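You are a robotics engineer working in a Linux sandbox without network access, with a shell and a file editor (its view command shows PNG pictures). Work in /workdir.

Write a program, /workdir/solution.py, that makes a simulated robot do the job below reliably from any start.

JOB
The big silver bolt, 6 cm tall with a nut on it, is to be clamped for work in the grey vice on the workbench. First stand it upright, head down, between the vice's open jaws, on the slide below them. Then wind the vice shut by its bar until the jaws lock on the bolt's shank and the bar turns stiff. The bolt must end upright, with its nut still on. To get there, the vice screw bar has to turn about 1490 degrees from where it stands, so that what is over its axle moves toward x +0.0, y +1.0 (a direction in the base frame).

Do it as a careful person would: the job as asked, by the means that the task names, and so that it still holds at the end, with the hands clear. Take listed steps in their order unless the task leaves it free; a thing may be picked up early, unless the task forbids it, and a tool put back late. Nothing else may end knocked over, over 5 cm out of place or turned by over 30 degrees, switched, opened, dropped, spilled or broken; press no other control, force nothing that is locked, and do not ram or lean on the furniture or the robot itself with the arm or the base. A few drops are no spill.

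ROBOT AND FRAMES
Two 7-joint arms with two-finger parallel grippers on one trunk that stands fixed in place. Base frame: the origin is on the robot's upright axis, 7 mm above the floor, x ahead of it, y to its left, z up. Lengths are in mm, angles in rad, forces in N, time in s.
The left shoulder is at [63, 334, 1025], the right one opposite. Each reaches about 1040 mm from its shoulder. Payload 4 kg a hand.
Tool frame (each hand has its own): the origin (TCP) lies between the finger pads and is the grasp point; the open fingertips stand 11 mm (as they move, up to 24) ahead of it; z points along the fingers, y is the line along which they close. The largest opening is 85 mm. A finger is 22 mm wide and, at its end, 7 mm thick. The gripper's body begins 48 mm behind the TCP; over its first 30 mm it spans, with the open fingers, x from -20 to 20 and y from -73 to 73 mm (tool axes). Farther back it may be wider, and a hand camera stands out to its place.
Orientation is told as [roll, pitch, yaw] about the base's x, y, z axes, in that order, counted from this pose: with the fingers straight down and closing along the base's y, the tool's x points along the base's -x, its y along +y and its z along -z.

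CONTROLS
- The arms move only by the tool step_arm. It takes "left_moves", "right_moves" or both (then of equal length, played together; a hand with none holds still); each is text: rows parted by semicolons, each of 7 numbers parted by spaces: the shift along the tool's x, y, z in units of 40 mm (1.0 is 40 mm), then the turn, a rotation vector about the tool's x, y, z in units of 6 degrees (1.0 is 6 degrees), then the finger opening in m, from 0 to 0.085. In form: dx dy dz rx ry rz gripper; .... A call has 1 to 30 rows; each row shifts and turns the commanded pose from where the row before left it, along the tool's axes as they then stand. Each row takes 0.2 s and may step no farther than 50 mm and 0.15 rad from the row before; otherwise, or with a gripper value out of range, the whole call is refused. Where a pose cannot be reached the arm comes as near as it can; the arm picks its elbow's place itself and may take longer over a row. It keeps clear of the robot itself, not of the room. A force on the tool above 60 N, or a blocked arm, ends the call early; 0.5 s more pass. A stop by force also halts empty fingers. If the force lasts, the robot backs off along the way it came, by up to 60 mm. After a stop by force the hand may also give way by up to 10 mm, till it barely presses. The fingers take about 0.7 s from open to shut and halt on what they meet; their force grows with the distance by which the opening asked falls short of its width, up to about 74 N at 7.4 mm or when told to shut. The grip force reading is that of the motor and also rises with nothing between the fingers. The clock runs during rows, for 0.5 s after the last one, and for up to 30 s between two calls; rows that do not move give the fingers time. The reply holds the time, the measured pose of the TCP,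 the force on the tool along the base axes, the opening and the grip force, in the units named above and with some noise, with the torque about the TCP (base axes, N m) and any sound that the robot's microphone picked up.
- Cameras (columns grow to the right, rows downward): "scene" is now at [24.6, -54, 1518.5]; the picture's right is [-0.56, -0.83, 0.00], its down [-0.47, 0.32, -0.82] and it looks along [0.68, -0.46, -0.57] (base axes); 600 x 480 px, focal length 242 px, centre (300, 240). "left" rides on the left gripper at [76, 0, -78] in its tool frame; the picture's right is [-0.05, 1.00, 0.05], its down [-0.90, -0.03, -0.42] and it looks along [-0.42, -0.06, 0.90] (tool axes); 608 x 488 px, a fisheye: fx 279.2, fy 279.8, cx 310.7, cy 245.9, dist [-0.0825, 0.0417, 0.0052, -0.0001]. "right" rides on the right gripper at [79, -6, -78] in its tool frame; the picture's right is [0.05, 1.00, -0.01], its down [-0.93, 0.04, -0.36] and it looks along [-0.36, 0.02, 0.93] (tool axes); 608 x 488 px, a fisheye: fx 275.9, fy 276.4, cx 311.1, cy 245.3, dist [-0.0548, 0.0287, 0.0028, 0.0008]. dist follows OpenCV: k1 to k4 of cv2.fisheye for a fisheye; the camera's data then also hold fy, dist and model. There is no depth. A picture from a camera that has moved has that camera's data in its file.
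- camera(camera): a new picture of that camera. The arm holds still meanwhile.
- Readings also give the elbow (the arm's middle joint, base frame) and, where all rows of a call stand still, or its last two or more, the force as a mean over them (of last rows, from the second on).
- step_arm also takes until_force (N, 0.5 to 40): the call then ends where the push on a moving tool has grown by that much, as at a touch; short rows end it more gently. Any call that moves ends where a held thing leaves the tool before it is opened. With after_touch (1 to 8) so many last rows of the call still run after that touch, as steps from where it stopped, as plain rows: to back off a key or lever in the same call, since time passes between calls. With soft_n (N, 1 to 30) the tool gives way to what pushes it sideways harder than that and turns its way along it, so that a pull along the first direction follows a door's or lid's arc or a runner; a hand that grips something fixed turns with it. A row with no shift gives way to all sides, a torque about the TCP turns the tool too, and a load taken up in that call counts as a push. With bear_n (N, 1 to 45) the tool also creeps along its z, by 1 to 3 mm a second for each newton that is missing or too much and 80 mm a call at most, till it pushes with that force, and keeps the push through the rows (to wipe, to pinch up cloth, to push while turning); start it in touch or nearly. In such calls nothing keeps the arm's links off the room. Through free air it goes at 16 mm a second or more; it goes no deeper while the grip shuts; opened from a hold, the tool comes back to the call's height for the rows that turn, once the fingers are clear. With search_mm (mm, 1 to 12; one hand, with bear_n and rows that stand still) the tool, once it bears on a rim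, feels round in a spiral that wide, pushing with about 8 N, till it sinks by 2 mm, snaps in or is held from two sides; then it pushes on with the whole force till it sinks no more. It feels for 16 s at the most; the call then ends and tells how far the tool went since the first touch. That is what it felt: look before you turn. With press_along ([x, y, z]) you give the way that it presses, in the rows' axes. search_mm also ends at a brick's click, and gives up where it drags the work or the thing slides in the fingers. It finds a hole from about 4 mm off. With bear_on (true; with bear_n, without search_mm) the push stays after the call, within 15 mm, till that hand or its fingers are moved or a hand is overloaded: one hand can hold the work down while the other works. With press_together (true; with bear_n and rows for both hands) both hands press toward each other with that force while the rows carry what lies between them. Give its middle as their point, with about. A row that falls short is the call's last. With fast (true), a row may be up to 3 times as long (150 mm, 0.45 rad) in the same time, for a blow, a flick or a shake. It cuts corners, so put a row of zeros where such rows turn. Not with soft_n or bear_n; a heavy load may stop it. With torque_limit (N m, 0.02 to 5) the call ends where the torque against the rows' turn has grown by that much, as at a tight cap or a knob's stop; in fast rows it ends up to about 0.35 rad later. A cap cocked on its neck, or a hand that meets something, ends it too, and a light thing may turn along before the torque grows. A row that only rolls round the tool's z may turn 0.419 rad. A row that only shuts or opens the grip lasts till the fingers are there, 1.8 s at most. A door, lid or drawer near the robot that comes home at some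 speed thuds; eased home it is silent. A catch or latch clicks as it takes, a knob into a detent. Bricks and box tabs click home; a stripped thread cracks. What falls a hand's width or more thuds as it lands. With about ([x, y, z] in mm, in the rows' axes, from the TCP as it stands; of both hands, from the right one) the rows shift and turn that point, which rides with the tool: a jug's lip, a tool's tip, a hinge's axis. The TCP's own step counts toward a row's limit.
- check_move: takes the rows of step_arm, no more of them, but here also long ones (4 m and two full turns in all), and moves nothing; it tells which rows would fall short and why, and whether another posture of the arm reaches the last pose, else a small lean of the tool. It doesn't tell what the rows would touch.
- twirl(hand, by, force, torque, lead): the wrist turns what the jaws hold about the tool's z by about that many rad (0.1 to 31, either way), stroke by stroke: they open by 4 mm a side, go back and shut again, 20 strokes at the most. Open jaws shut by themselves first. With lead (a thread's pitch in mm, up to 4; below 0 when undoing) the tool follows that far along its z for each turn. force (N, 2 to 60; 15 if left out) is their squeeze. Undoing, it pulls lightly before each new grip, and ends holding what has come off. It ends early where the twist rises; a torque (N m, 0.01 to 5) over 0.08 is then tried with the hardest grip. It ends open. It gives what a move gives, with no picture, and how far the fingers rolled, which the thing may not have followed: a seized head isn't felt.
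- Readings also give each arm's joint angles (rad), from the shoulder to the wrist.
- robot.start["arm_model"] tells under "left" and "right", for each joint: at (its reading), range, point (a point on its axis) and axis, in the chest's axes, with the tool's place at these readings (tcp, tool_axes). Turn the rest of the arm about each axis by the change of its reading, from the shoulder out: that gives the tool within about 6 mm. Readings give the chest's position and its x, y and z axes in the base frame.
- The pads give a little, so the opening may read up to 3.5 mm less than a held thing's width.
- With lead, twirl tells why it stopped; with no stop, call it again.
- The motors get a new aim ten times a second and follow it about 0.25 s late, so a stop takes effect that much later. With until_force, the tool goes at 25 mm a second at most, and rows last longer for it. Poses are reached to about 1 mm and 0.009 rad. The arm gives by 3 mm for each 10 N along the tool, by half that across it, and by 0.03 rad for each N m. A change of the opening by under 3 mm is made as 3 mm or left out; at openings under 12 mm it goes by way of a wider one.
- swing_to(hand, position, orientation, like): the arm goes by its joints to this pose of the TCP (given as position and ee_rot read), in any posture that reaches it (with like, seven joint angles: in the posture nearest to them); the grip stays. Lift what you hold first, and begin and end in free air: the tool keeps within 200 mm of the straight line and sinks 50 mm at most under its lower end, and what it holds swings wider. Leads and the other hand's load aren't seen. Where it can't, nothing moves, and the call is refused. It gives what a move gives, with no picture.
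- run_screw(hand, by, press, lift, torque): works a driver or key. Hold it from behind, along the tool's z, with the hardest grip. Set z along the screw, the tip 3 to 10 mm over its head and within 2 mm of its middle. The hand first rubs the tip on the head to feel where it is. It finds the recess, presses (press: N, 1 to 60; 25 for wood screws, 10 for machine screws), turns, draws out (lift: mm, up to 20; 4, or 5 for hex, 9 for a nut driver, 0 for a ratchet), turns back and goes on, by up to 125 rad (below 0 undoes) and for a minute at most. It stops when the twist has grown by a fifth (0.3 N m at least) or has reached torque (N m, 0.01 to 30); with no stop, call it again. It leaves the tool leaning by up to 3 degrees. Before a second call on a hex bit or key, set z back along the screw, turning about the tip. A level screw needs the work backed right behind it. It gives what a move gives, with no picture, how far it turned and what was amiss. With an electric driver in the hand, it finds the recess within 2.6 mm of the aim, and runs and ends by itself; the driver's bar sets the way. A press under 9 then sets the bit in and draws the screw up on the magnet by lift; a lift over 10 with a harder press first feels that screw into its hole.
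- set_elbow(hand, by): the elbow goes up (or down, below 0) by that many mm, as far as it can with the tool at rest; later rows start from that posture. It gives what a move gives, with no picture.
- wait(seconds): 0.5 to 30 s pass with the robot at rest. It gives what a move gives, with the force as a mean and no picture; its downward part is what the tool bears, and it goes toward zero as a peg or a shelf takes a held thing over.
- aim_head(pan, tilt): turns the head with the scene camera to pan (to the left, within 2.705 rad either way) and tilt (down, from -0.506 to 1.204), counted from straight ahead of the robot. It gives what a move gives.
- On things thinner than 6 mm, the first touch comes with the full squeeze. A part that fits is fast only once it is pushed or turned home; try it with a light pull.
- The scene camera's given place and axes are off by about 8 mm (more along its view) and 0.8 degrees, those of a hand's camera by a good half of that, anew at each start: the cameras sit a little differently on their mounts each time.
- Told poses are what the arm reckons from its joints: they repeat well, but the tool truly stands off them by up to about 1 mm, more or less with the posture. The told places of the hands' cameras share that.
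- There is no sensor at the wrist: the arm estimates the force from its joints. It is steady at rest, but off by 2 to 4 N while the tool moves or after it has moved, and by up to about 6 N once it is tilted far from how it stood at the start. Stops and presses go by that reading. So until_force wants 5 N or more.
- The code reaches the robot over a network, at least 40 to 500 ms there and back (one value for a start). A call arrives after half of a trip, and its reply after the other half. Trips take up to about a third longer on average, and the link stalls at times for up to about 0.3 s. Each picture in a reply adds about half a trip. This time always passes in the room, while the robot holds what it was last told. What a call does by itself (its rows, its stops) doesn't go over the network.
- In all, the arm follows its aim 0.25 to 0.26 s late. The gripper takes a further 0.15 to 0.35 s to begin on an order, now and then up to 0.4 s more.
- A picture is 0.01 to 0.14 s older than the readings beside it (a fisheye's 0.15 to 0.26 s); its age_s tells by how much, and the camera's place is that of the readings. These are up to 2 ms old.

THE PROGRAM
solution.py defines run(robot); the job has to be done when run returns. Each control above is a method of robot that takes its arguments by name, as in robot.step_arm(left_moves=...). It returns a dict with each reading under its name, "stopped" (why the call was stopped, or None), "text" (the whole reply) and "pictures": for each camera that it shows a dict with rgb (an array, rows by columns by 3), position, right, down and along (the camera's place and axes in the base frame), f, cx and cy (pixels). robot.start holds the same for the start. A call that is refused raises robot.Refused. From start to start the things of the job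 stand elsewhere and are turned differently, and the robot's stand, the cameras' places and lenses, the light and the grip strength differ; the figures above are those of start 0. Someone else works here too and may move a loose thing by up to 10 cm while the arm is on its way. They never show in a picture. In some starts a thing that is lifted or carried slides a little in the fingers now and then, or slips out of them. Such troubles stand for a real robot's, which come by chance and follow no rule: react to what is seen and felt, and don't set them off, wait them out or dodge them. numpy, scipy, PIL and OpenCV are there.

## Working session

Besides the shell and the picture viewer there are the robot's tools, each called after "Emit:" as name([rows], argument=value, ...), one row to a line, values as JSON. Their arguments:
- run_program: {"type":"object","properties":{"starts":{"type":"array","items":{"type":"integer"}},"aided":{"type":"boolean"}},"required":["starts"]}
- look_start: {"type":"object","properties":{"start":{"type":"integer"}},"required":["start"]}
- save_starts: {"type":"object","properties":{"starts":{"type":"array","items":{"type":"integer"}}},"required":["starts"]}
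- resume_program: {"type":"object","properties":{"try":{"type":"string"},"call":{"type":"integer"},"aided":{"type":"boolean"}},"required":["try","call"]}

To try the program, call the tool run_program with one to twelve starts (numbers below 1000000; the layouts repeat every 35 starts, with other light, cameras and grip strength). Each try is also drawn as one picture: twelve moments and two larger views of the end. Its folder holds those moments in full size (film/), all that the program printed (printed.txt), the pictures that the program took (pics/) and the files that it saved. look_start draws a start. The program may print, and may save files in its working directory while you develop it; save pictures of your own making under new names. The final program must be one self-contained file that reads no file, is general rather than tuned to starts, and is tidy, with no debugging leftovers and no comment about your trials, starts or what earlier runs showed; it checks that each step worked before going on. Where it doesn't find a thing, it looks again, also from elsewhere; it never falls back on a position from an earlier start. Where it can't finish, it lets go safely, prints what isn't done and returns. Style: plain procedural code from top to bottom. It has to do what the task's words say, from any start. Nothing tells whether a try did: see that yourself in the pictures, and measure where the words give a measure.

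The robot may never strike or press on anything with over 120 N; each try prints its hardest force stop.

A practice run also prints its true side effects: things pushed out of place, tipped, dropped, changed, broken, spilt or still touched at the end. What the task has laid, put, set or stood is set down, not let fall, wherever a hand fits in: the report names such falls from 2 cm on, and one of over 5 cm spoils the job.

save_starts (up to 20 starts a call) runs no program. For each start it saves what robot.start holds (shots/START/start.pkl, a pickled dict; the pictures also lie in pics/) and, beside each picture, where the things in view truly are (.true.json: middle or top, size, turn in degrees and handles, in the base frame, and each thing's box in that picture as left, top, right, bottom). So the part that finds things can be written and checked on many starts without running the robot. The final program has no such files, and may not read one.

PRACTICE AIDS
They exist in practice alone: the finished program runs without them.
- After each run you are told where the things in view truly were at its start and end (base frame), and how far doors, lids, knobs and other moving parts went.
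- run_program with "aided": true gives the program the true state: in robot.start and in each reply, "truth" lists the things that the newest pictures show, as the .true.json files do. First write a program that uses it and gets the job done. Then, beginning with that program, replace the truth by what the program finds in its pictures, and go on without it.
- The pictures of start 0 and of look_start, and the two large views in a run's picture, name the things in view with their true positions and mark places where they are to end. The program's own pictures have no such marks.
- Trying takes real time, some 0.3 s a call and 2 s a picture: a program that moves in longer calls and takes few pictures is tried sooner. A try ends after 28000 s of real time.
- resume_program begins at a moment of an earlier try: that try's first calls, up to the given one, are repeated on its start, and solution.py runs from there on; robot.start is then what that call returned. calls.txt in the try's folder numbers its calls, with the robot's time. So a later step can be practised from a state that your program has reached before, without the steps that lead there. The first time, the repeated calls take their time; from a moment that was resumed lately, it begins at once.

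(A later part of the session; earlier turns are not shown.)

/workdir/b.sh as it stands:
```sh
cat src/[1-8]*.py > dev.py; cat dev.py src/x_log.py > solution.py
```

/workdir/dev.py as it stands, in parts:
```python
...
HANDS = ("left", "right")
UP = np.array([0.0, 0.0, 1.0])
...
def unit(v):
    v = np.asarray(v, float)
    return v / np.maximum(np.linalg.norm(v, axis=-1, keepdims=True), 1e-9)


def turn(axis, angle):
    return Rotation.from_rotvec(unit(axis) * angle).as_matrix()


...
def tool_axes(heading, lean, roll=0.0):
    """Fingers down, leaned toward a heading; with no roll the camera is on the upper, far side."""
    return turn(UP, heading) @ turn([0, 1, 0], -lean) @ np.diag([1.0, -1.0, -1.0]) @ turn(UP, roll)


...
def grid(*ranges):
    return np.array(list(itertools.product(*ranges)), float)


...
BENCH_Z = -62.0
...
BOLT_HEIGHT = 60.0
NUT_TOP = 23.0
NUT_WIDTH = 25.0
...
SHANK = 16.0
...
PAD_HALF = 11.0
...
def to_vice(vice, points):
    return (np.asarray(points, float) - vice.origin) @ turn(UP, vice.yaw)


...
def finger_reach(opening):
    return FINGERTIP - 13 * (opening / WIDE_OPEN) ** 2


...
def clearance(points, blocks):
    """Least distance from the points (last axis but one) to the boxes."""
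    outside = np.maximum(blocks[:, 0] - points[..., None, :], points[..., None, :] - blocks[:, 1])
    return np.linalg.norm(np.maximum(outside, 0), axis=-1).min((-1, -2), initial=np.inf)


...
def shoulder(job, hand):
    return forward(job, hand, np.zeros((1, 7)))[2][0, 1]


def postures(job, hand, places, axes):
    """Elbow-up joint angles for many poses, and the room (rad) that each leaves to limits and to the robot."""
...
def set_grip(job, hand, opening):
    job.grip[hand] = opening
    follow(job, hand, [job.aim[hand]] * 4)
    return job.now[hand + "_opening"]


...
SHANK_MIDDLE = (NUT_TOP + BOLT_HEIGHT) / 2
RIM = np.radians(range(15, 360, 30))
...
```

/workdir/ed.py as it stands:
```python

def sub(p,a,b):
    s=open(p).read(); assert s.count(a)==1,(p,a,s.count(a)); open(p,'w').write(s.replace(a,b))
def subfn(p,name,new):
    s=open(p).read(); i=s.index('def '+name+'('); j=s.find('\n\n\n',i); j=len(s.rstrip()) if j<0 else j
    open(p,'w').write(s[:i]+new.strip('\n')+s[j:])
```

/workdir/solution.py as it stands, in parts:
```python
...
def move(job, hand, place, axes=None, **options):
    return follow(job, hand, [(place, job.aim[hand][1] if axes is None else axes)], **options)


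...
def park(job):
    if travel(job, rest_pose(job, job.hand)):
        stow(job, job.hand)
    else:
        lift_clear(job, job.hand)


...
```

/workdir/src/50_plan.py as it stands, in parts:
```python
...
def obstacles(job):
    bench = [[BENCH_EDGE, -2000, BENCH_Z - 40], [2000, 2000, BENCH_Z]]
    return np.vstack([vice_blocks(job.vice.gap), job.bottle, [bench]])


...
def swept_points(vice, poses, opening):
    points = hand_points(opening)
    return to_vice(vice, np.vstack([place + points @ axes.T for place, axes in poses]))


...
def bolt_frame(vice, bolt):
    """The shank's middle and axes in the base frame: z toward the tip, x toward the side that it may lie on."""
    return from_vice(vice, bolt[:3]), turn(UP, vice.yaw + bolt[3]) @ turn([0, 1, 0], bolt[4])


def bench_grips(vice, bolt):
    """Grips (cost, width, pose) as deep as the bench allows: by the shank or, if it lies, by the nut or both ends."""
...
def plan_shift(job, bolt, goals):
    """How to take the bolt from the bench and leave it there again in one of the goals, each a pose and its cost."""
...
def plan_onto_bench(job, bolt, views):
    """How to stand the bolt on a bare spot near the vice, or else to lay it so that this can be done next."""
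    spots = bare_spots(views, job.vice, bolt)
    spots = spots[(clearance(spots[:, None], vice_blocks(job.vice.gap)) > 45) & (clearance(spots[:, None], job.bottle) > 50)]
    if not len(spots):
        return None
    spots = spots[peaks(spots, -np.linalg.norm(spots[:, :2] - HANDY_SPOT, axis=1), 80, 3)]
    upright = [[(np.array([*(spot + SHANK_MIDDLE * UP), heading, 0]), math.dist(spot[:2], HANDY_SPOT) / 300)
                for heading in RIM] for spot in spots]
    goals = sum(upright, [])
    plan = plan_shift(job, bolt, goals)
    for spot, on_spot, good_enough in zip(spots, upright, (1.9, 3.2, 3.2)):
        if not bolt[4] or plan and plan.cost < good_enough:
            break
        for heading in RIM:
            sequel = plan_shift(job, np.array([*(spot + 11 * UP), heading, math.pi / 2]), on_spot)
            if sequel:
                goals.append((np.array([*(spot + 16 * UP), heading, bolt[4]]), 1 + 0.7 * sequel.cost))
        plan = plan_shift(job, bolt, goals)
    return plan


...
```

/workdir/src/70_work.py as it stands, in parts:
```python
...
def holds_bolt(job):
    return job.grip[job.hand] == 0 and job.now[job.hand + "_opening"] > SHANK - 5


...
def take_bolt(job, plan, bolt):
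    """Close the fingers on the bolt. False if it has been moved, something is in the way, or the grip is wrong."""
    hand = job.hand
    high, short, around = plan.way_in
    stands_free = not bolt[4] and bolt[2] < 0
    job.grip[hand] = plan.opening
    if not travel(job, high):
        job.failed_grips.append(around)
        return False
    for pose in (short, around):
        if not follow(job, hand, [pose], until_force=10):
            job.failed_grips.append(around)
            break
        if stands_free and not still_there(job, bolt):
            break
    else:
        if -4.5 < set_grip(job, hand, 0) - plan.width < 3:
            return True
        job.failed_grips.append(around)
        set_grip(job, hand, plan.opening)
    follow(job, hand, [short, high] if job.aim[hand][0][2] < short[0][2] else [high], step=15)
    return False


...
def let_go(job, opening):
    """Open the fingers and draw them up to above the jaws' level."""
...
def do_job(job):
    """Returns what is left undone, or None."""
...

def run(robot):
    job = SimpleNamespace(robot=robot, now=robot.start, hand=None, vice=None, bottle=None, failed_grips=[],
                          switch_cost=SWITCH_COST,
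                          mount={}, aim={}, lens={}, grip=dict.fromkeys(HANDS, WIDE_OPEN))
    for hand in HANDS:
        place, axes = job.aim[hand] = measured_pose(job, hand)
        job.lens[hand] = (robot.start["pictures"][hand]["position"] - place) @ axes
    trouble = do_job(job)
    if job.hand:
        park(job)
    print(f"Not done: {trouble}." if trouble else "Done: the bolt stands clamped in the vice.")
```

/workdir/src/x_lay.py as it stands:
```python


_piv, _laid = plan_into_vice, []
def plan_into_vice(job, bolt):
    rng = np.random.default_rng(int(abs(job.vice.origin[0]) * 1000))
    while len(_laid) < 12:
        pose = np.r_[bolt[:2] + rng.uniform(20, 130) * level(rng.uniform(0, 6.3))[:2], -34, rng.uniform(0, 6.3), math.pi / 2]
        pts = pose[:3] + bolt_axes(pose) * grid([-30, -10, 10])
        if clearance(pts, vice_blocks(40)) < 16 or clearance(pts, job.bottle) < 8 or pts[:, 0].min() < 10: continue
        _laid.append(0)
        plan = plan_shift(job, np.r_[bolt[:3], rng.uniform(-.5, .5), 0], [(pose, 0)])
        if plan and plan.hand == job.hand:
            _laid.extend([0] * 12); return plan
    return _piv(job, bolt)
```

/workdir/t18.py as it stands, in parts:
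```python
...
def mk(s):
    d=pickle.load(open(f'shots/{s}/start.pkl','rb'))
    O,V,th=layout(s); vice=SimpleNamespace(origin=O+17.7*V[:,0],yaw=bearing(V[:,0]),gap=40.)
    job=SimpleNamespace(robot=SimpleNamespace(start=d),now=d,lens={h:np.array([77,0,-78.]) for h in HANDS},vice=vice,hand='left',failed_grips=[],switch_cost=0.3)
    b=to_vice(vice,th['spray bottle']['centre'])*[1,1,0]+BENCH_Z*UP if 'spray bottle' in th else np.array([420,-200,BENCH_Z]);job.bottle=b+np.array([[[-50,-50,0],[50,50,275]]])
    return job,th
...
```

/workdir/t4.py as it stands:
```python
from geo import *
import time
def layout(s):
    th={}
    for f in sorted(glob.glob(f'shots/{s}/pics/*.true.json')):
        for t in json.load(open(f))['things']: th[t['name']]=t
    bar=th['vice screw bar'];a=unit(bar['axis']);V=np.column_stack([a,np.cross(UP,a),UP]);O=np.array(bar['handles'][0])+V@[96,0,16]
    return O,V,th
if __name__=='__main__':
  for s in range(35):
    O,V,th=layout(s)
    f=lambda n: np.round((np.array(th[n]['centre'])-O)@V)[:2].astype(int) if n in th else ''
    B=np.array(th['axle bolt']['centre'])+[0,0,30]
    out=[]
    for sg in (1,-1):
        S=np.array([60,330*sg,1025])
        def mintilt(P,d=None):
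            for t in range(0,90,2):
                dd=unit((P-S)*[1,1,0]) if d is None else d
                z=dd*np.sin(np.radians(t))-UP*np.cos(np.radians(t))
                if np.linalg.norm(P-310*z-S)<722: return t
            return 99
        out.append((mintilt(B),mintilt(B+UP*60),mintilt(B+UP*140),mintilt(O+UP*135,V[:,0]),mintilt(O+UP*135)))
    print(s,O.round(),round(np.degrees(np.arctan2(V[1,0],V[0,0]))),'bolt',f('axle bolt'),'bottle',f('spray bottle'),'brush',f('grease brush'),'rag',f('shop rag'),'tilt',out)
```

```bash
cd /workdir && cat > t25.py <<'E'
from t18 import *
for s,b in ((7,[197.6, -86.5, -51. , 5.5, 1.63]),(7,[225.6, -157.1, -51. , 5. , 1.63]),(31,[204.9, -23.7, -51. , 6.2, 1.63]),(5,[246.2, -98.4, -51. , 0.3, 1.63]),(17,[73.9, -167.3, -51. , 0.1, 1.63]),(17,[77.1, -146.8, -51. , 5.2, 1.63])):
    job,th=mk(s); b=np.array(b); middle,_=bolt_frame(job.vice,b); print(s,b,[to_vice(job.vice,shoulder(job,h)).round() for h in HANDS])
    for hand in HANDS:
      for c,w,(place,axes) in bench_grips(job.vice,b):
        wi=[(place + 110 * UP - 70 * axes[:, 2] + 30 * unit(shoulder(job, hand) - middle), axes),(place - 50 * axes[:, 2], axes), (place, axes),(place+45*UP,axes)]
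        j,r=postures(job,hand,[p for p,_ in wi],axes)
        if r[2]>-0.05: print('  ',hand,w,round(c,1),np.degrees(np.arccos(-axes[2,2])).round(),r,j[2],clearance(swept_points(job.vice,wi,w+16),obstacles(job)[:-1]).round())
E
python t25.py | cut -c1-140
```

```text
7 [197.6  -86.5  -51.     5.5    1.63] [array([-220.,  686.,  103.]), array([-656.,  176.,  103.])]
   left 25.0 0.2 27.0 [-0.01  0.18 -0.01 -1.  ] [ 0.43  1.28  0.    0.23  0.17  1.2  -0.38] 12.0
   left 25.0 0.2 27.0 [-0.02  0.17 -0.01 -1.  ] [0.43 1.28 0.   0.23 0.17 1.2  2.77] 0.0
   left 25.0 0.2 37.0 [0.65 0.56 0.55 0.48] [ 0.45  1.08  0.    0.78  0.34  0.71 -0.57] 0.0
   left 25.0 0.2 37.0 [0.43 0.51 0.48 0.43] [0.45 1.08 0.   0.78 0.34 0.71 2.57] 0.0
   left 25.0 0.2 47.0 [0.43 0.26 0.26 0.33] [ 0.48  1.01  0.    1.06  0.78  0.41 -1.02] 0.0
   left 25.0 0.2 47.0 [0.43 0.26 0.26 0.33] [0.48 1.01 0.   1.06 0.78 0.41 2.12] 0.0
   left 25.0 0.2 57.0 [0.26 0.24 0.2  0.2 ] [ 0.5   1.    0.    1.25  1.71  0.35 -1.96] 0.0
   left 25.0 0.2 67.0 [0.39 0.42 0.41 0.36] [ 0.52  1.04  0.    1.37  2.3   0.56 -2.56] 0.0
   right 25.0 0.2 37.0 [0.36 0.4  0.24 0.12] [ 0.54  1.21  0.    0.47  0.44  0.96 -0.78] 0.0
   right 25.0 0.2 37.0 [0.36 0.4  0.24 0.12] [0.54 1.21 0.   0.47 0.44 0.96 2.36] 0.0
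   right 25.0 0.2 47.0 [0.68 0.53 0.52 0.53] [ 0.58  1.12  0.    0.82  0.79  0.67 -1.15] 0.0
   right 25.0 0.2 47.0 [0.68 0.53 0.52 0.53] [0.58 1.12 0.   0.81 0.79 0.67 1.99] 0.0
   right 25.0 0.2 57.0 [0.54 0.46 0.43 0.46] [ 0.61  1.1   0.    1.01  1.31  0.58 -1.69] 0.0
   right 25.0 0.2 67.0 [0.58 0.57 0.52 0.51] [ 0.64  1.13  0.    1.14  1.79  0.67 -2.18] 0.0
7 [ 225.6  -157.1   -51.      5.      1.63] [array([-220.,  686.,  103.]), array([-656.,  176.,  103.])]
   left 25.0 0.2 47.0 [0.51 0.36 0.36 0.29] [ 0.29  1.21  0.    0.59 -0.38  0.58  0.52] 16.0
   left 25.0 0.2 47.0 [0.42 0.36 0.36 0.29] [ 0.29  1.21  0.    0.59 -0.38  0.58 -2.62] 6.0
   left 25.0 0.2 57.0 [0.19 0.12 0.13 0.18] [ 0.28  1.15  0.    0.89 -1.07  0.28  1.22] 0.0
   left 25.0 0.2 67.0 [0.22 0.28 0.2  0.17] [ 0.27  1.16  0.    1.05 -2.21  0.35  2.36] 0.0
31 [204.9  -23.7  -51.     6.2    1.63] [array([-638.,  289.,  109.]), array([-557., -376.,  109.])]
   left 25.0 0.2 37.0 [0.54 0.56 0.4  0.32] [ 0.55  1.15  0.    0.64  0.3   0.77 -0.5 ] 0.0
   left 25.0 0.2 37.0 [0.38 0.45 0.4  0.33] [0.55 1.15 0.   0.64 0.3  0.77 2.64] 0.0
   left 25.0 0.2 47.0 [0.44 0.27 0.28 0.36] [ 0.57  1.06  0.    0.96  0.68  0.43 -0.89] 0.0
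   left 25.0 0.2 47.0 [0.43 0.27 0.28 0.35] [0.57 1.06 0.   0.96 0.68 0.43 2.25] 0.0
   left 25.0 0.2 57.0 [0.23 0.2  0.18 0.18] [ 0.6   1.05  0.    1.16  1.62  0.33 -1.84] 0.0
   left 25.0 0.2 67.0 [0.35 0.43 0.36 0.31] [ 0.62  1.08  0.    1.29  2.29  0.51 -2.53] 0.0
   right 25.0 0.2 27.0 [0.25 0.38 0.3  0.19] [ 0.42  1.15  0.    0.54  0.3   1.09 -0.72] 10.0
   right 25.0 0.2 27.0 [0.25 0.38 0.3  0.18] [0.42 1.15 0.   0.54 0.3  1.09 2.42] 0.0
   right 25.0 0.2 37.0 [0.7  0.65 0.63 0.59] [ 0.47  1.04  0.    0.88  0.56  0.78 -0.98] 0.0
   right 25.0 0.2 37.0 [0.7  0.65 0.63 0.59] [0.47 1.04 0.   0.88 0.56 0.78 2.16] 0.0
   right 25.0 0.2 47.0 [0.64 0.48 0.46 0.51] [ 0.51  1.    0.    1.1   0.99  0.61 -1.43] 0.0
   right 25.0 0.2 47.0 [0.64 0.48 0.46 0.51] [0.51 1.   0.   1.1  0.99 0.61 1.71] 0.0
   right 25.0 0.2 57.0 [0.56 0.5  0.46 0.47] [ 0.55  1.01  0.    1.25  1.51  0.61 -1.97] 0.0
   right 25.0 0.2 67.0 [0.65 0.63 0.6  0.58] [ 0.58  1.06  0.    1.35  1.89  0.75 -2.37] 0.0
5 [246.2  -98.4  -51.     0.3    1.63] [array([-682., -286.,  107.]), array([-232., -783.,  107.])]
   left 25.0 0.2 47.0 [0.42 0.25 0.31 0.41] [ 0.57  1.17  0.    0.71  0.21  0.46 -0.28] 35.0
   left 25.0 0.2 47.0 [0.17 0.25 0.19 0.15] [0.57 1.17 0.   0.71 0.21 0.46 2.86] 35.0
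   left 25.0 0.2 57.0 [ 0.04 -0.03 -0.02  0.03] [ 0.57  1.12  0.    0.97  1.06  0.13 -1.14] 29.0
   right 25.0 0.2 27.0 [ 0.03  0.23  0.16 -0.02] [ 0.36  1.21  0.    0.4   0.35  1.22 -0.87] 41.0
   right 25.0 0.2 27.0 [ 0.03  0.23  0.16 -0.01] [0.36 1.21 0.   0.4  0.35 1.22 2.27] 41.0
   right 25.0 0.2 37.0 [0.55 0.61 0.53 0.46] [ 0.41  1.09  0.    0.76  0.59  0.93 -1.13] 35.0
   right 25.0 0.2 37.0 [0.55 0.61 0.53 0.46] [0.41 1.09 0.   0.76 0.59 0.93 2.02] 35.0
   right 25.0 0.2 47.0 [0.83 0.67 0.63 0.69] [ 0.46  1.05  0.    0.97  0.94  0.78 -1.48] 35.0
   right 25.0 0.2 47.0 [0.83 0.67 0.63 0.69] [0.46 1.05 0.   0.97 0.94 0.78 1.66] 35.0
   right 25.0 0.2 57.0 [0.76 0.66 0.62 0.65] [ 0.51  1.06  0.    1.11  1.32  0.77 -1.88] 29.0
   right 25.0 0.2 67.0 [0.81 0.77 0.72 0.72] [ 0.55  1.11  0.    1.2   1.63  0.87 -2.2 ] 16.0
   right 60.0 1.1 45.0 [ 0.19  0.2   0.11 -0.  ] [-0.04  1.32  0.    0.35 -0.78  1.26  1.31] 26.0
   right 60.0 1.1 45.0 [ 0.19  0.2   0.11 -0.01] [-0.04  1.32  0.    0.34 -0.78  1.26 -1.83] 26.0
   right 60.0 1.1 60.0 [0.59 0.5  0.42 0.4 ] [-0.11  1.28  0.    0.65 -1.14  1.14  1.69] 21.0
17 [  73.9  -167.3   -51.      0.1     1.63] [array([-676.,  177.,   93.]), array([-663., -493.,   93.])]
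   left 25.0 0.2 27.0 [0.3  0.45 0.4  0.29] [ 0.57  1.08  0.    0.63  0.31  1.06 -0.75] 36.0
   left 25.0 0.2 27.0 [0.3  0.45 0.4  0.29] [0.57 1.09 0.   0.63 0.31 1.06 2.39] 36.0
   left 25.0 0.2 37.0 [0.73 0.66 0.63 0.65] [ 0.61  0.99  0.    0.94  0.57  0.78 -1.02] 37.0
   left 25.0 0.2 37.0 [0.72 0.66 0.63 0.65] [0.61 0.99 0.   0.94 0.57 0.78 2.12] 37.0
   left 25.0 0.2 47.0 [0.67 0.5  0.47 0.53] [ 0.66  0.95  0.    1.15  1.    0.62 -1.45] 38.0
   left 25.0 0.2 47.0 [0.67 0.5  0.47 0.53] [0.66 0.95 0.   1.15 0.99 0.62 1.69] 38.0
   left 25.0 0.2 57.0 [0.59 0.52 0.48 0.49] [ 0.7   0.96  0.    1.3   1.5   0.63 -1.98] 37.0
   left 25.0 0.2 67.0 [0.67 0.64 0.62 0.6 ] [ 0.73  1.01  0.    1.4   1.87  0.77 -2.37] 34.0
   left 60.0 1.1 60.0 [0.29 0.19 0.13 0.08] [ 0.1   1.38  0.    0.36 -1.07  1.36  1.59] 0.0
   right 25.0 0.2 17.0 [-0.23  0.24  0.24  0.07] [ 0.44  1.13  0.    0.48  0.11  1.27 -0.38] 36.0
   right 25.0 0.2 17.0 [-0.23  0.24  0.24  0.07] [0.44 1.13 0.   0.48 0.11 1.27 2.76] 36.0
   right 25.0 0.2 27.0 [0.6  0.72 0.67 0.59] [ 0.47  0.96  0.    0.9   0.23  0.86 -0.5 ] 36.0
   right 25.0 0.2 27.0 [0.36 0.42 0.41 0.38] [0.47 0.96 0.   0.9  0.23 0.86 2.64] 36.0
   right 25.0 0.2 37.0 [0.67 0.42 0.39 0.48] [ 0.5   0.88  0.    1.18  0.49  0.54 -0.77] 37.0
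   right 25.0 0.2 37.0 [0.55 0.42 0.39 0.48] [0.5  0.88 0.   1.18 0.49 0.54 2.37] 37.0
   right 25.0 0.2 47.0 [0.4  0.22 0.2  0.25] [ 0.53  0.85  0.    1.39  1.16  0.35 -1.46] 38.0
   right 25.0 0.2 47.0 [0.4  0.22 0.2  0.25] [0.53 0.85 0.   1.39 1.16 0.35 1.68] 38.0
   right 25.0 0.2 57.0 [0.3  0.32 0.29 0.26] [ 0.56  0.86  0.    1.54  2.01  0.44 -2.33] 37.0
   right 25.0 0.2 67.0 [0.48 0.3  0.33 0.44] [ 0.59  0.92  0.    1.65  2.37  0.7  -2.72] 34.0
   right 16.0 1.5 20.0 [-1.   -0.02 -0.02 -1.  ] [ 0.29  1.25  0.    0.21 -0.24  1.41 -0.26] 58.0
   right 16.0 1.5 20.0 [-1.   -0.02 -0.02 -1.  ] [ 0.29  1.25  0.    0.21 -0.24  1.41  2.89] 58.0
17 [  77.1  -146.8   -51.      5.2     1.63] [array([-676.,  177.,   93.]), array([-663., -493.,   93.])]
   left 25.0 0.2 27.0 [0.11 0.31 0.28 0.14] [ 0.27  1.14  0.    0.51 -0.37  1.19  0.92] 0.0
   left 25.0 0.2 27.0 [0.11 0.31 0.28 0.14] [ 0.27  1.14  0.    0.51 -0.37  1.19 -2.22] 0.0
   left 25.0 0.2 37.0 [0.58 0.65 0.59 0.52] [ 0.21  1.04  0.    0.82 -0.61  0.94  1.18] 0.0
   left 25.0 0.2 37.0 [0.58 0.65 0.59 0.52] [ 0.21  1.04  0.    0.82 -0.61  0.94 -1.96] 0.0
   left 25.0 0.2 47.0 [0.85 0.7  0.66 0.72] [ 0.16  1.01  0.    1.02 -0.94  0.81  1.52] 0.0
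   left 25.0 0.2 47.0 [0.85 0.7  0.66 0.72] [ 0.16  1.01  0.    1.02 -0.94  0.81 -1.62] 0.0
   left 25.0 0.2 57.0 [0.81 0.7  0.66 0.69] [ 0.11  1.02  0.    1.16 -1.3   0.81  1.89] 0.0
   left 25.0 0.2 67.0 [0.86 0.81 0.76 0.76] [ 0.07  1.07  0.    1.24 -1.6   0.91  2.21] 0.0
   left 60.0 1.1 45.0 [0.37 0.4  0.35 0.27] [ 0.67  1.2   0.    0.58  0.8   1.16 -1.37] 12.0
   left 60.0 1.1 45.0 [0.37 0.4  0.34 0.27] [0.67 1.2  0.   0.58 0.8  1.16 1.77] 12.0
   left 60.0 1.1 60.0 [0.72 0.66 0.58 0.56] [ 0.75  1.19  0.    0.82  1.18  1.09 -1.76] 12.0
   left 16.0 1.5 20.0 [-1.    0.16  0.11 -0.24] [0.46 1.19 0.   0.34 0.11 1.27 0.68] 33.0
   left 16.0 1.5 20.0 [-1.    0.16  0.11 -0.24] [ 0.46  1.19  0.    0.34  0.11  1.27 -2.46] 0.0
   right 60.0 1.1 30.0 [0.62 0.64 0.61 0.54] [ 0.39  1.    0.    0.85 -0.13  0.77  0.13] 10.0
   right 60.0 1.1 30.0 [0.02 0.05 0.04 0.03] [ 0.39  1.    0.    0.85 -0.13  0.77 -3.01] 10.0
   right 60.0 1.1 45.0 [0.3  0.07 0.07 0.16] [ 0.38  0.89  0.    1.27 -0.47  0.22  0.48] 12.0
   right 60.0 1.1 45.0 [0.17 0.07 0.07 0.16] [ 0.38  0.89  0.    1.27 -0.47  0.22 -2.66] 12.0
```

```bash
cd /workdir && python - <<'E'
from ed import *
P='src/50_plan.py'
subfn(P,'bench_grips','''
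def ways_to_hold(frame, lying):
    """Rows of cost, width, spot on the bolt and tool axes: by the shank or, if it lies, by the nut or both ends."""
    ways = []
    sides, leans, rolls = ((-17, 0, 17), range(25, 106, 10), (0, 180)) if lying else (range(0, 360, 15), range(15, 76, 10), [0])
    for side, lean, roll in np.radians(grid(sides, leans, rolls)):
        spot = [0, 0, NUT_TOP + 5.5 + PAD_HALF * math.sin(lean)]
        ways.append((0, SHANK, spot, frame @ tool_axes(side, lean, roll)))
    if lying:
        for skew, lean, roll in np.radians(grid((-35, 0, 35), range(80, 151, 10), (0, 180))):
            spot = [0, 0, NUT_TOP - 7 - 8 * math.cos(lean)]
            ways.append((0.2 + abs(skew), NUT_WIDTH + 18 * abs(skew), spot, turn(UP, skew) @ frame @ tool_axes(0, lean, roll)))
        for side, roll in np.radians(grid(range(-60, 61, 15), (-90, 90))):
            spot = [0, 8 * math.sin(side), BOLT_HEIGHT / 2]
            ways.append((0.8, BOLT_HEIGHT, spot, frame @ tool_axes(side, math.pi / 2, roll)))
    return ways


def bench_grips(vice, bolt):
    """Grips (cost, width, pose) on a bolt on the bench, as deep as the bench allows."""
    middle, frame = bolt_frame(vice, bolt)
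    grips = []
    for cost, width, spot, axes in ways_to_hold(frame, bolt[4] > 0):
        place = middle + frame @ (spot - SHANK_MIDDLE * UP) - finger_reach(width) * axes[:, 2]
        lowest = min(swept_points(vice, [(place, axes)], opening)[:, 2].min() for opening in (width, width + 16))
        depth = min((lowest - BENCH_Z - 2.5) / -axes[2, 2], 10)
        if depth + PAD_HALF * abs(axes[2, 0] / axes[2, 2]) > 2.5:
            grips.append((cost + 5 * abs(axes[2, 1]), width, (place + depth * axes[:, 2], axes)))
    return grips
''')
sub(P,'''        for heading in RIM:
            sequel = plan_shift(job, np.array([*(spot + 11 * UP), heading, math.pi / 2]), on_spot)
            if sequel:
                goals.append((np.array([*(spot + 16 * UP), heading, bolt[4]]), 1 + 0.7 * sequel.cost))
''','''        sequels = [plan_shift(job, np.array([*(spot + 11 * UP), heading, math.pi / 2]), on_spot) for heading in RIM]
        costs = np.array([1 + 0.7 * sequel.cost if sequel else math.inf for sequel in sequels])
        goals += [(np.array([*(spot + 16 * UP), heading, bolt[4]]), min(costs + 2 * np.arccos(np.cos(RIM - heading))))
                  for heading in RIM]
''')
sub(P,'or else to lay it so that this can be done next','or else to lay it the better way round for that')
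sub('src/70_work.py','if -4.5 < set_grip(job, hand, 0) - plan.width < 3:','if set_grip(job, hand, 0) < plan.width + 3 and holds_bolt(job):')
E
sh b.sh; (timeout 570 python t18.py L 5 7 9 15 > l.txt & timeout 570 python t18.py L 17 24 26 29 31 > s.txt; wait; cat l.txt s.txt | sed 's/array//g; s/  */ /g' | cut -c1-220)
```

```text
5 [ 190. -115. -32.] SENEESNN 69 [] 
7 [ 212. -130. -32.] N-NSSN-E 81 [([197.6, -86.5, -51. , 5.5, 1.6]), ([ 285.5, -133.8, -51. , 1.4, 1.6])] [ 420. -200. 76.]
9 [215. -93. -32.] SSNEESEN 81 [] 
15 [ 264. -155. -32.] SESNNSSN 99 [] 
17 [ 41. -147. -32.] ESNSSSNS 47 [] 
24 [217. -90. -32.] SS-SEESS 59 [([295.3, -42.8, -51. , 4.7, 1.6])] [ 420. -200. 76.]
26 [191. -57. -32.] SSSNSNNL 166 [] 
29 [142. -91. -32.] LSLSNS-S 78 [([150.2, -18.2, -51. , 1.7, 1.6])] [ 420. -200. 76.]
31 [190. -54. -33.] SNN-NESS 82 [([209.4, 23.1, -51. , 2.7, 1.6])] [ 420. -200. 76.]
```

```bash
cd /workdir && python - <<'E'
from ed import *
W='src/70_work.py'
sub(W,'''    trouble = do_job(job)
    if job.hand:
        park(job)
''','''    try:
        trouble = do_job(job)
    except robot.Refused as refusal:
        trouble = f"the robot refused a move ({refusal}), so the bolt may not be clamped"
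    if job.hand:
        withdraw(job)
''')
sub(W,'def run(robot):','''def withdraw(job):
    """Leave the bolt, if it is still held, on what lies under it, and take the hand away."""
    if holds_bolt(job):
        move(job, job.hand, job.aim[job.hand][0] - 200 * UP, step=5, until_force=6)
        let_go(job, job.now[job.hand + "_opening"] + 16)
    park(job)


def run(robot):''')
E
sh b.sh; cat src/x_lay.py >> solution.py
```

```text
(no output)
```

Emit:
run_program(starts=[3,37,7,15,17,31,9,0], aided=true)

```text
start 3: the program ran to its end; ended at 403 s after 153 calls; force stops 0; side effects: axle bolt tipped; picture: runs/018_start3/film.png
truly, at the start (base frame, mm): axle bolt middle [629.0, 93.0, 888.0], turned -17.0 degrees; vice screw bar middle [266.0, -87.0, 904.0], turned to 2280.0 degrees (shut 0.0, open 200.0); ink pad middle [499.0, 596.0, 964.0], turned -22.0 degrees; rubber stamp middle [576.0, 741.0, 997.0], turned -36.0 degrees; pivot plate card middle [390.0, 764.0, 958.0], turned -34.0 degrees; link rod card middle [284.0, 834.0, 958.0], turned -51.0 degrees; scouring pad middle [676.0, -191.0, 863.0]; top tool cabinet drawer middle [347.0, 797.0, 870.0], slid to 0.0 (shut 0.0, open 375.0); vice jaw middle [336.0, -19.0, 920.0], slid to 38.0 (shut 0.0, open 80.0); grease brush middle [610.0, -11.0, 866.0], turned 22.0 degrees; second tool cabinet drawer middle [347.0, 797.0, 777.0], slid to 0.0 (shut 0.0, open 375.0)
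truly, at the end (base frame, mm): axle bolt middle [480.0, 76.0, 870.0], turned -148.0 degrees; vice screw bar middle [266.0, -87.0, 904.0], turned to 2280.0 degrees (shut 0.0, open 200.0)
truly, parts that move: vice screw bar turns from 0 (shut) to 200 (open) degrees: 2280 at the start, 2280 to 2280 on the way, 2280 at the end; top tool cabinet drawer slides from 0 (shut) to 375 (open) mm: 0 at the start, 0 to 0 on the way, 0 at the end; vice jaw slides from 0 (shut) to 80 (open) mm: 38 at the start, 38 to 38 on the way, 38 at the end; second tool cabinet drawer slides from 0 (shut) to 375 (open) mm: 0 at the start, 0 to 0 on the way, 0 at the end; spray bottle trigger turns from 0 (shut) to 20 (open) degrees: -0 at the start, -0 to -0 on the way, -0 at the end; cleaner power switch turns from -9 (shut) to 9 (open) degrees: -9 at the start, -9 to -9 on the way, -9 at the end; cleaner start button slides from 0 (shut) to 2 (open) mm: -0 at the start, -0 to -0 on the way, -0 at the end; cleaner timer dial turns from 0 (shut) to 180 (open) degrees: 0 at the start, 0 to 0 on the way, 0 at the end
Not done: the bolt is where neither hand can take it; it is not in the vice, and the vice is not wound shut.

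start 37: the program ran to its end; ended at 463 s after 181 calls; force stops 0; side effects: none; picture: runs/018_start37/film.png
truly, at the start (base frame, mm): axle bolt middle [754.0, 84.0, 884.0], turned -107.0 degrees; vice jaws top [524.0, -36.0, 916.0], turned -47.0 degrees; vice screw bar middle [455.0, -101.0, 900.0], turned to 2280.0 degrees (shut 0.0, open 200.0); vice jaw middle [526.0, -34.0, 917.0], slid to 38.0 (shut 0.0, open 80.0); axle nut middle [754.0, 84.0, 871.0], turned -107.0 degrees
truly, at the end (base frame, mm): axle bolt middle [531.0, -28.0, 946.0], turned -32.0 degrees; vice jaws top [524.0, -36.0, 916.0], turned -47.0 degrees; vice screw bar middle [474.0, -83.0, 900.0], turned to 702.5 degrees (shut 0.0, open 200.0)
truly, parts that move: vice screw bar turns from 0 (shut) to 200 (open) degrees: 2280 at the start, 702.5 to 2280 on the way, 702.5 at the end; vice jaw slides from 0 (shut) to 80 (open) mm: 38 at the start, 11.7 to 38 on the way, 11.7 at the end; spray bottle trigger turns from 0 (shut) to 20 (open) degrees: -0 at the start, -0 to -0 on the way, -0 at the end; cleaner power switch turns from -9 (shut) to 9 (open) degrees: -9 at the start, -9 to -9 on the way, -9 at the end; cleaner start button slides from 0 (shut) to 2 (open) mm: -0 at the start, -0 to -0 on the way, -0 at the end; cleaner timer dial turns from 0 (shut) to 180 (open) degrees: 0 at the start, 0 to 0 on the way, 0 at the end
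Done: the bolt stands clamped in the vice.

start 7: the program ran to its end; ended at 427 s after 164 calls; force stops 0; side effects: none; picture: runs/018_start7/film.png
truly, at the start (base frame, mm): axle bolt middle [919.0, -4.0, 890.0], turned -84.0 degrees; vice screw bar middle [588.0, -116.0, 906.0], turned to 2280.0 degrees (shut 0.0, open 200.0); vice jaw middle [662.0, -53.0, 922.0], slid to 38.0 (shut 0.0, open 80.0)
truly, at the end (base frame, mm): axle bolt middle [668.0, -47.0, 952.0], turned -35.0 degrees; vice jaws top [660.0, -55.0, 922.0], turned -50.0 degrees; vice screw bar middle [608.0, -99.0, 906.0], turned to 703.1 degrees (shut 0.0, open 200.0)
truly, parts that move: vice screw bar turns from 0 (shut) to 200 (open) degrees: 2280 at the start, 703.1 to 2280 on the way, 703.1 at the end; vice jaw slides from 0 (shut) to 80 (open) mm: 38 at the start, 11.7 to 38 on the way, 11.7 at the end; spray bottle trigger turns from 0 (shut) to 20 (open) degrees: -0 at the start, -0 to -0 on the way, -0 at the end; cleaner power switch turns from -9 (shut) to 9 (open) degrees: -9 at the start, -9 to -9 on the way, -9 at the end; cleaner start button slides from 0 (shut) to 2 (open) mm: -0 at the start, -0 to -0 on the way, -0 at the end; cleaner timer dial turns from 0 (shut) to 180 (open) degrees: 0 at the start, 0 to 0 on the way, 0 at the end; cleaner lid turns from 0 (shut) to 105 (open) degrees: -0 at the start, -0 to -0 on the way, -0 at the end
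Done: the bolt stands clamped in the vice.

start 15: the program ran to its end; ended at 750 s after 284 calls; force stops 0; side effects: axle bolt tipped; picture: runs/018_start15/film.png
truly, at the start (base frame, mm): axle bolt middle [868.0, 17.0, 896.0], turned 36.0 degrees; vice screw bar middle [478.0, 129.0, 912.0], turned to 2280.0 degrees (shut 0.0, open 200.0); vice jaw middle [574.0, 140.0, 928.0], slid to 38.0 (shut 0.0, open 80.0)
truly, at the end (base frame, mm): axle bolt middle [743.0, 95.0, 878.0], turned 92.0 degrees; vice jaws top [571.0, 140.0, 928.0], turned -84.0 degrees; vice screw bar middle [478.0, 129.0, 912.0], turned to 2280.0 degrees (shut 0.0, open 200.0)
truly, parts that move: vice screw bar turns from 0 (shut) to 200 (open) degrees: 2280 at the start, 2280 to 2280 on the way, 2280 at the end; vice jaw slides from 0 (shut) to 80 (open) mm: 38 at the start, 38 to 38 on the way, 38 at the end; spray bottle trigger turns from 0 (shut) to 20 (open) degrees: -0 at the start, -0 to -0 on the way, -0 at the end; cleaner power switch turns from -9 (shut) to 9 (open) degrees: -9 at the start, -9 to -9 on the way, -9 at the end; cleaner start button slides from 0 (shut) to 2 (open) mm: -0 at the start, -0 to -0 on the way, -0 at the end; cleaner timer dial turns from 0 (shut) to 180 (open) degrees: 0 at the start, 0 to 0 on the way, 0 at the end; cleaner lid turns from 0 (shut) to 105 (open) degrees: -0 at the start, -0 to -0 on the way, -0 at the end; parts scale tare button slides from 0 (shut) to 2 (open) mm: -0 at the start, -0 to -0 on the way, -0 at the end
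Not done: the bolt is where neither hand can take it; it is not in the vice, and the vice is not wound shut.

start 17: the program ran to its end; ended at 417 s after 159 calls; force stops 0; side effects: none; picture: runs/018_start17/film.png
truly, at the start (base frame, mm): axle bolt middle [771.0, -3.0, 900.0], turned 155.0 degrees; vice jaws top [715.0, 146.0, 932.0], turned -91.0 degrees; vice screw bar middle [620.0, 147.0, 916.0], turned to 2280.0 degrees (shut 0.0, open 200.0)
truly, at the end (base frame, mm): axle bolt middle [726.0, 146.0, 962.0], turned 134.0 degrees; vice jaws top [715.0, 146.0, 932.0], turned -91.0 degrees; vice screw bar middle [647.0, 147.0, 916.0], turned to 702.3 degrees (shut 0.0, open 200.0)
truly, parts that move: vice screw bar turns from 0 (shut) to 200 (open) degrees: 2280 at the start, 702.3 to 2280 on the way, 702.3 at the end; vice jaw slides from 0 (shut) to 80 (open) mm: 38 at the start, 11.7 to 38 on the way, 11.7 at the end; spray bottle trigger turns from 0 (shut) to 20 (open) degrees: -0 at the start, -0 to -0 on the way, -0 at the end
Done: the bolt stands clamped in the vice.

start 31: the program ran to its end; ended at 189 s after 77 calls; force stops 0; side effects: axle bolt tipped; picture: runs/018_start31/film.png
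truly, at the start (base frame, mm): axle bolt middle [841.0, -105.0, 883.0], turned 93.0 degrees; vice screw bar middle [548.0, -15.0, 900.0], turned to 2280.0 degrees (shut 0.0, open 200.0); vice jaw middle [644.0, -27.0, 916.0], slid to 38.0 (shut 0.0, open 80.0); scouring pad middle [727.0, -399.0, 859.0]
truly, at the end (base frame, mm): axle bolt middle [797.0, -128.0, 865.0], turned 13.0 degrees; vice jaws top [641.0, -26.0, 916.0], turned -97.0 degrees; vice screw bar middle [548.0, -15.0, 900.0], turned to 2280.0 degrees (shut 0.0, open 200.0)
truly, parts that move: vice screw bar turns from 0 (shut) to 200 (open) degrees: 2280 at the start, 2280 to 2280 on the way, 2280 at the end; vice jaw slides from 0 (shut) to 80 (open) mm: 38 at the start, 38 to 38 on the way, 38 at the end; spray bottle trigger turns from 0 (shut) to 20 (open) degrees: -0 at the start, -0 to -0 on the way, -0 at the end; cleaner power switch turns from -9 (shut) to 9 (open) degrees: -9 at the start, -9 to -9 on the way, -9 at the end; cleaner start button slides from 0 (shut) to 2 (open) mm: -0 at the start, -0 to -0 on the way, -0 at the end; cleaner timer dial turns from 0 (shut) to 180 (open) degrees: 0 at the start, 0 to 0 on the way, 0 at the end; cleaner lid turns from 0 (shut) to 105 (open) degrees: -0 at the start, -0 to -0 on the way, -0 at the end
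Not done: the bolt is where neither hand can take it; it is not in the vice, and the vice is not wound shut.

start 9: the program ran to its end; ended at 213 s after 79 calls; force stops 0; side effects: axle bolt tipped; picture: runs/018_start9/film.png
truly, at the start (base frame, mm): axle bolt middle [842.0, -202.0, 892.0], turned 156.0 degrees; vice screw bar middle [707.0, 110.0, 908.0], turned to 2280.0 degrees (shut 0.0, open 200.0); scouring pad middle [570.0, -291.0, 867.0]
truly, at the end (base frame, mm): axle bolt middle [936.0, -190.0, 873.0], turned 152.0 degrees; vice jaws top [767.0, 37.0, 924.0], turned -141.0 degrees; vice screw bar middle [707.0, 110.0, 908.0], turned to 2280.0 degrees (shut 0.0, open 200.0)
truly, parts that move: vice screw bar turns from 0 (shut) to 200 (open) degrees: 2280 at the start, 2280 to 2280 on the way, 2280 at the end; vice jaw slides from 0 (shut) to 80 (open) mm: 38 at the start, 38 to 38 on the way, 38 at the end; spray bottle trigger turns from 0 (shut) to 20 (open) degrees: -0 at the start, -0 to -0 on the way, -0 at the end; cleaner power switch turns from -9 (shut) to 9 (open) degrees: -9 at the start, -9 to -9 on the way, -9 at the end; cleaner start button slides from 0 (shut) to 2 (open) mm: -0 at the start, -0 to -0 on the way, -0 at the end; cleaner timer dial turns from 0 (shut) to 180 (open) degrees: 0 at the start, 0 to 0 on the way, 0 at the end; cleaner lid turns from 0 (shut) to 105 (open) degrees: -0 at the start, -0 to -0 on the way, -0 at the end
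Not done: the bolt is where neither hand can take it; it is not in the vice, and the vice is not wound shut.

start 0: the program ran to its end; ended at 425 s after 160 calls; force stops 0; side effects: none; picture: runs/018_start0/film.png
truly, at the start (base frame, mm): axle bolt middle [705.0, -515.0, 883.0], turned 45.0 degrees; vice screw bar middle [426.0, -410.0, 899.0], turned to 2280.0 degrees (shut 0.0, open 200.0); vice jaw middle [523.0, -411.0, 915.0], slid to 38.0 (shut 0.0, open 80.0); axle nut middle [705.0, -515.0, 869.0], turned 45.0 degrees
truly, at the end (base frame, mm): axle bolt middle [531.0, -408.0, 945.0], turned 104.0 degrees; vice jaws top [520.0, -411.0, 915.0], turned -91.0 degrees; vice screw bar middle [452.0, -410.0, 899.0], turned to 702.8 degrees (shut 0.0, open 200.0)
truly, parts that move: vice screw bar turns from 0 (shut) to 200 (open) degrees: 2280 at the start, 702.8 to 2280 on the way, 702.8 at the end; vice jaw slides from 0 (shut) to 80 (open) mm: 38 at the start, 11.7 to 38 on the way, 11.7 at the end; spray bottle trigger turns from 0 (shut) to 20 (open) degrees: -0 at the start, -0 to -0 on the way, -0 at the end; cleaner power switch turns from -9 (shut) to 9 (open) degrees: -9 at the start, -9 to -9 on the way, -9 at the end; cleaner start button slides from 0 (shut) to 2 (open) mm: -0 at the start, -0 to -0 on the way, -0 at the end; cleaner timer dial turns from 0 (shut) to 180 (open) degrees: 0 at the start, 0 to 0 on the way, 0 at the end
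Done: the bolt stands clamped in the vice.
```

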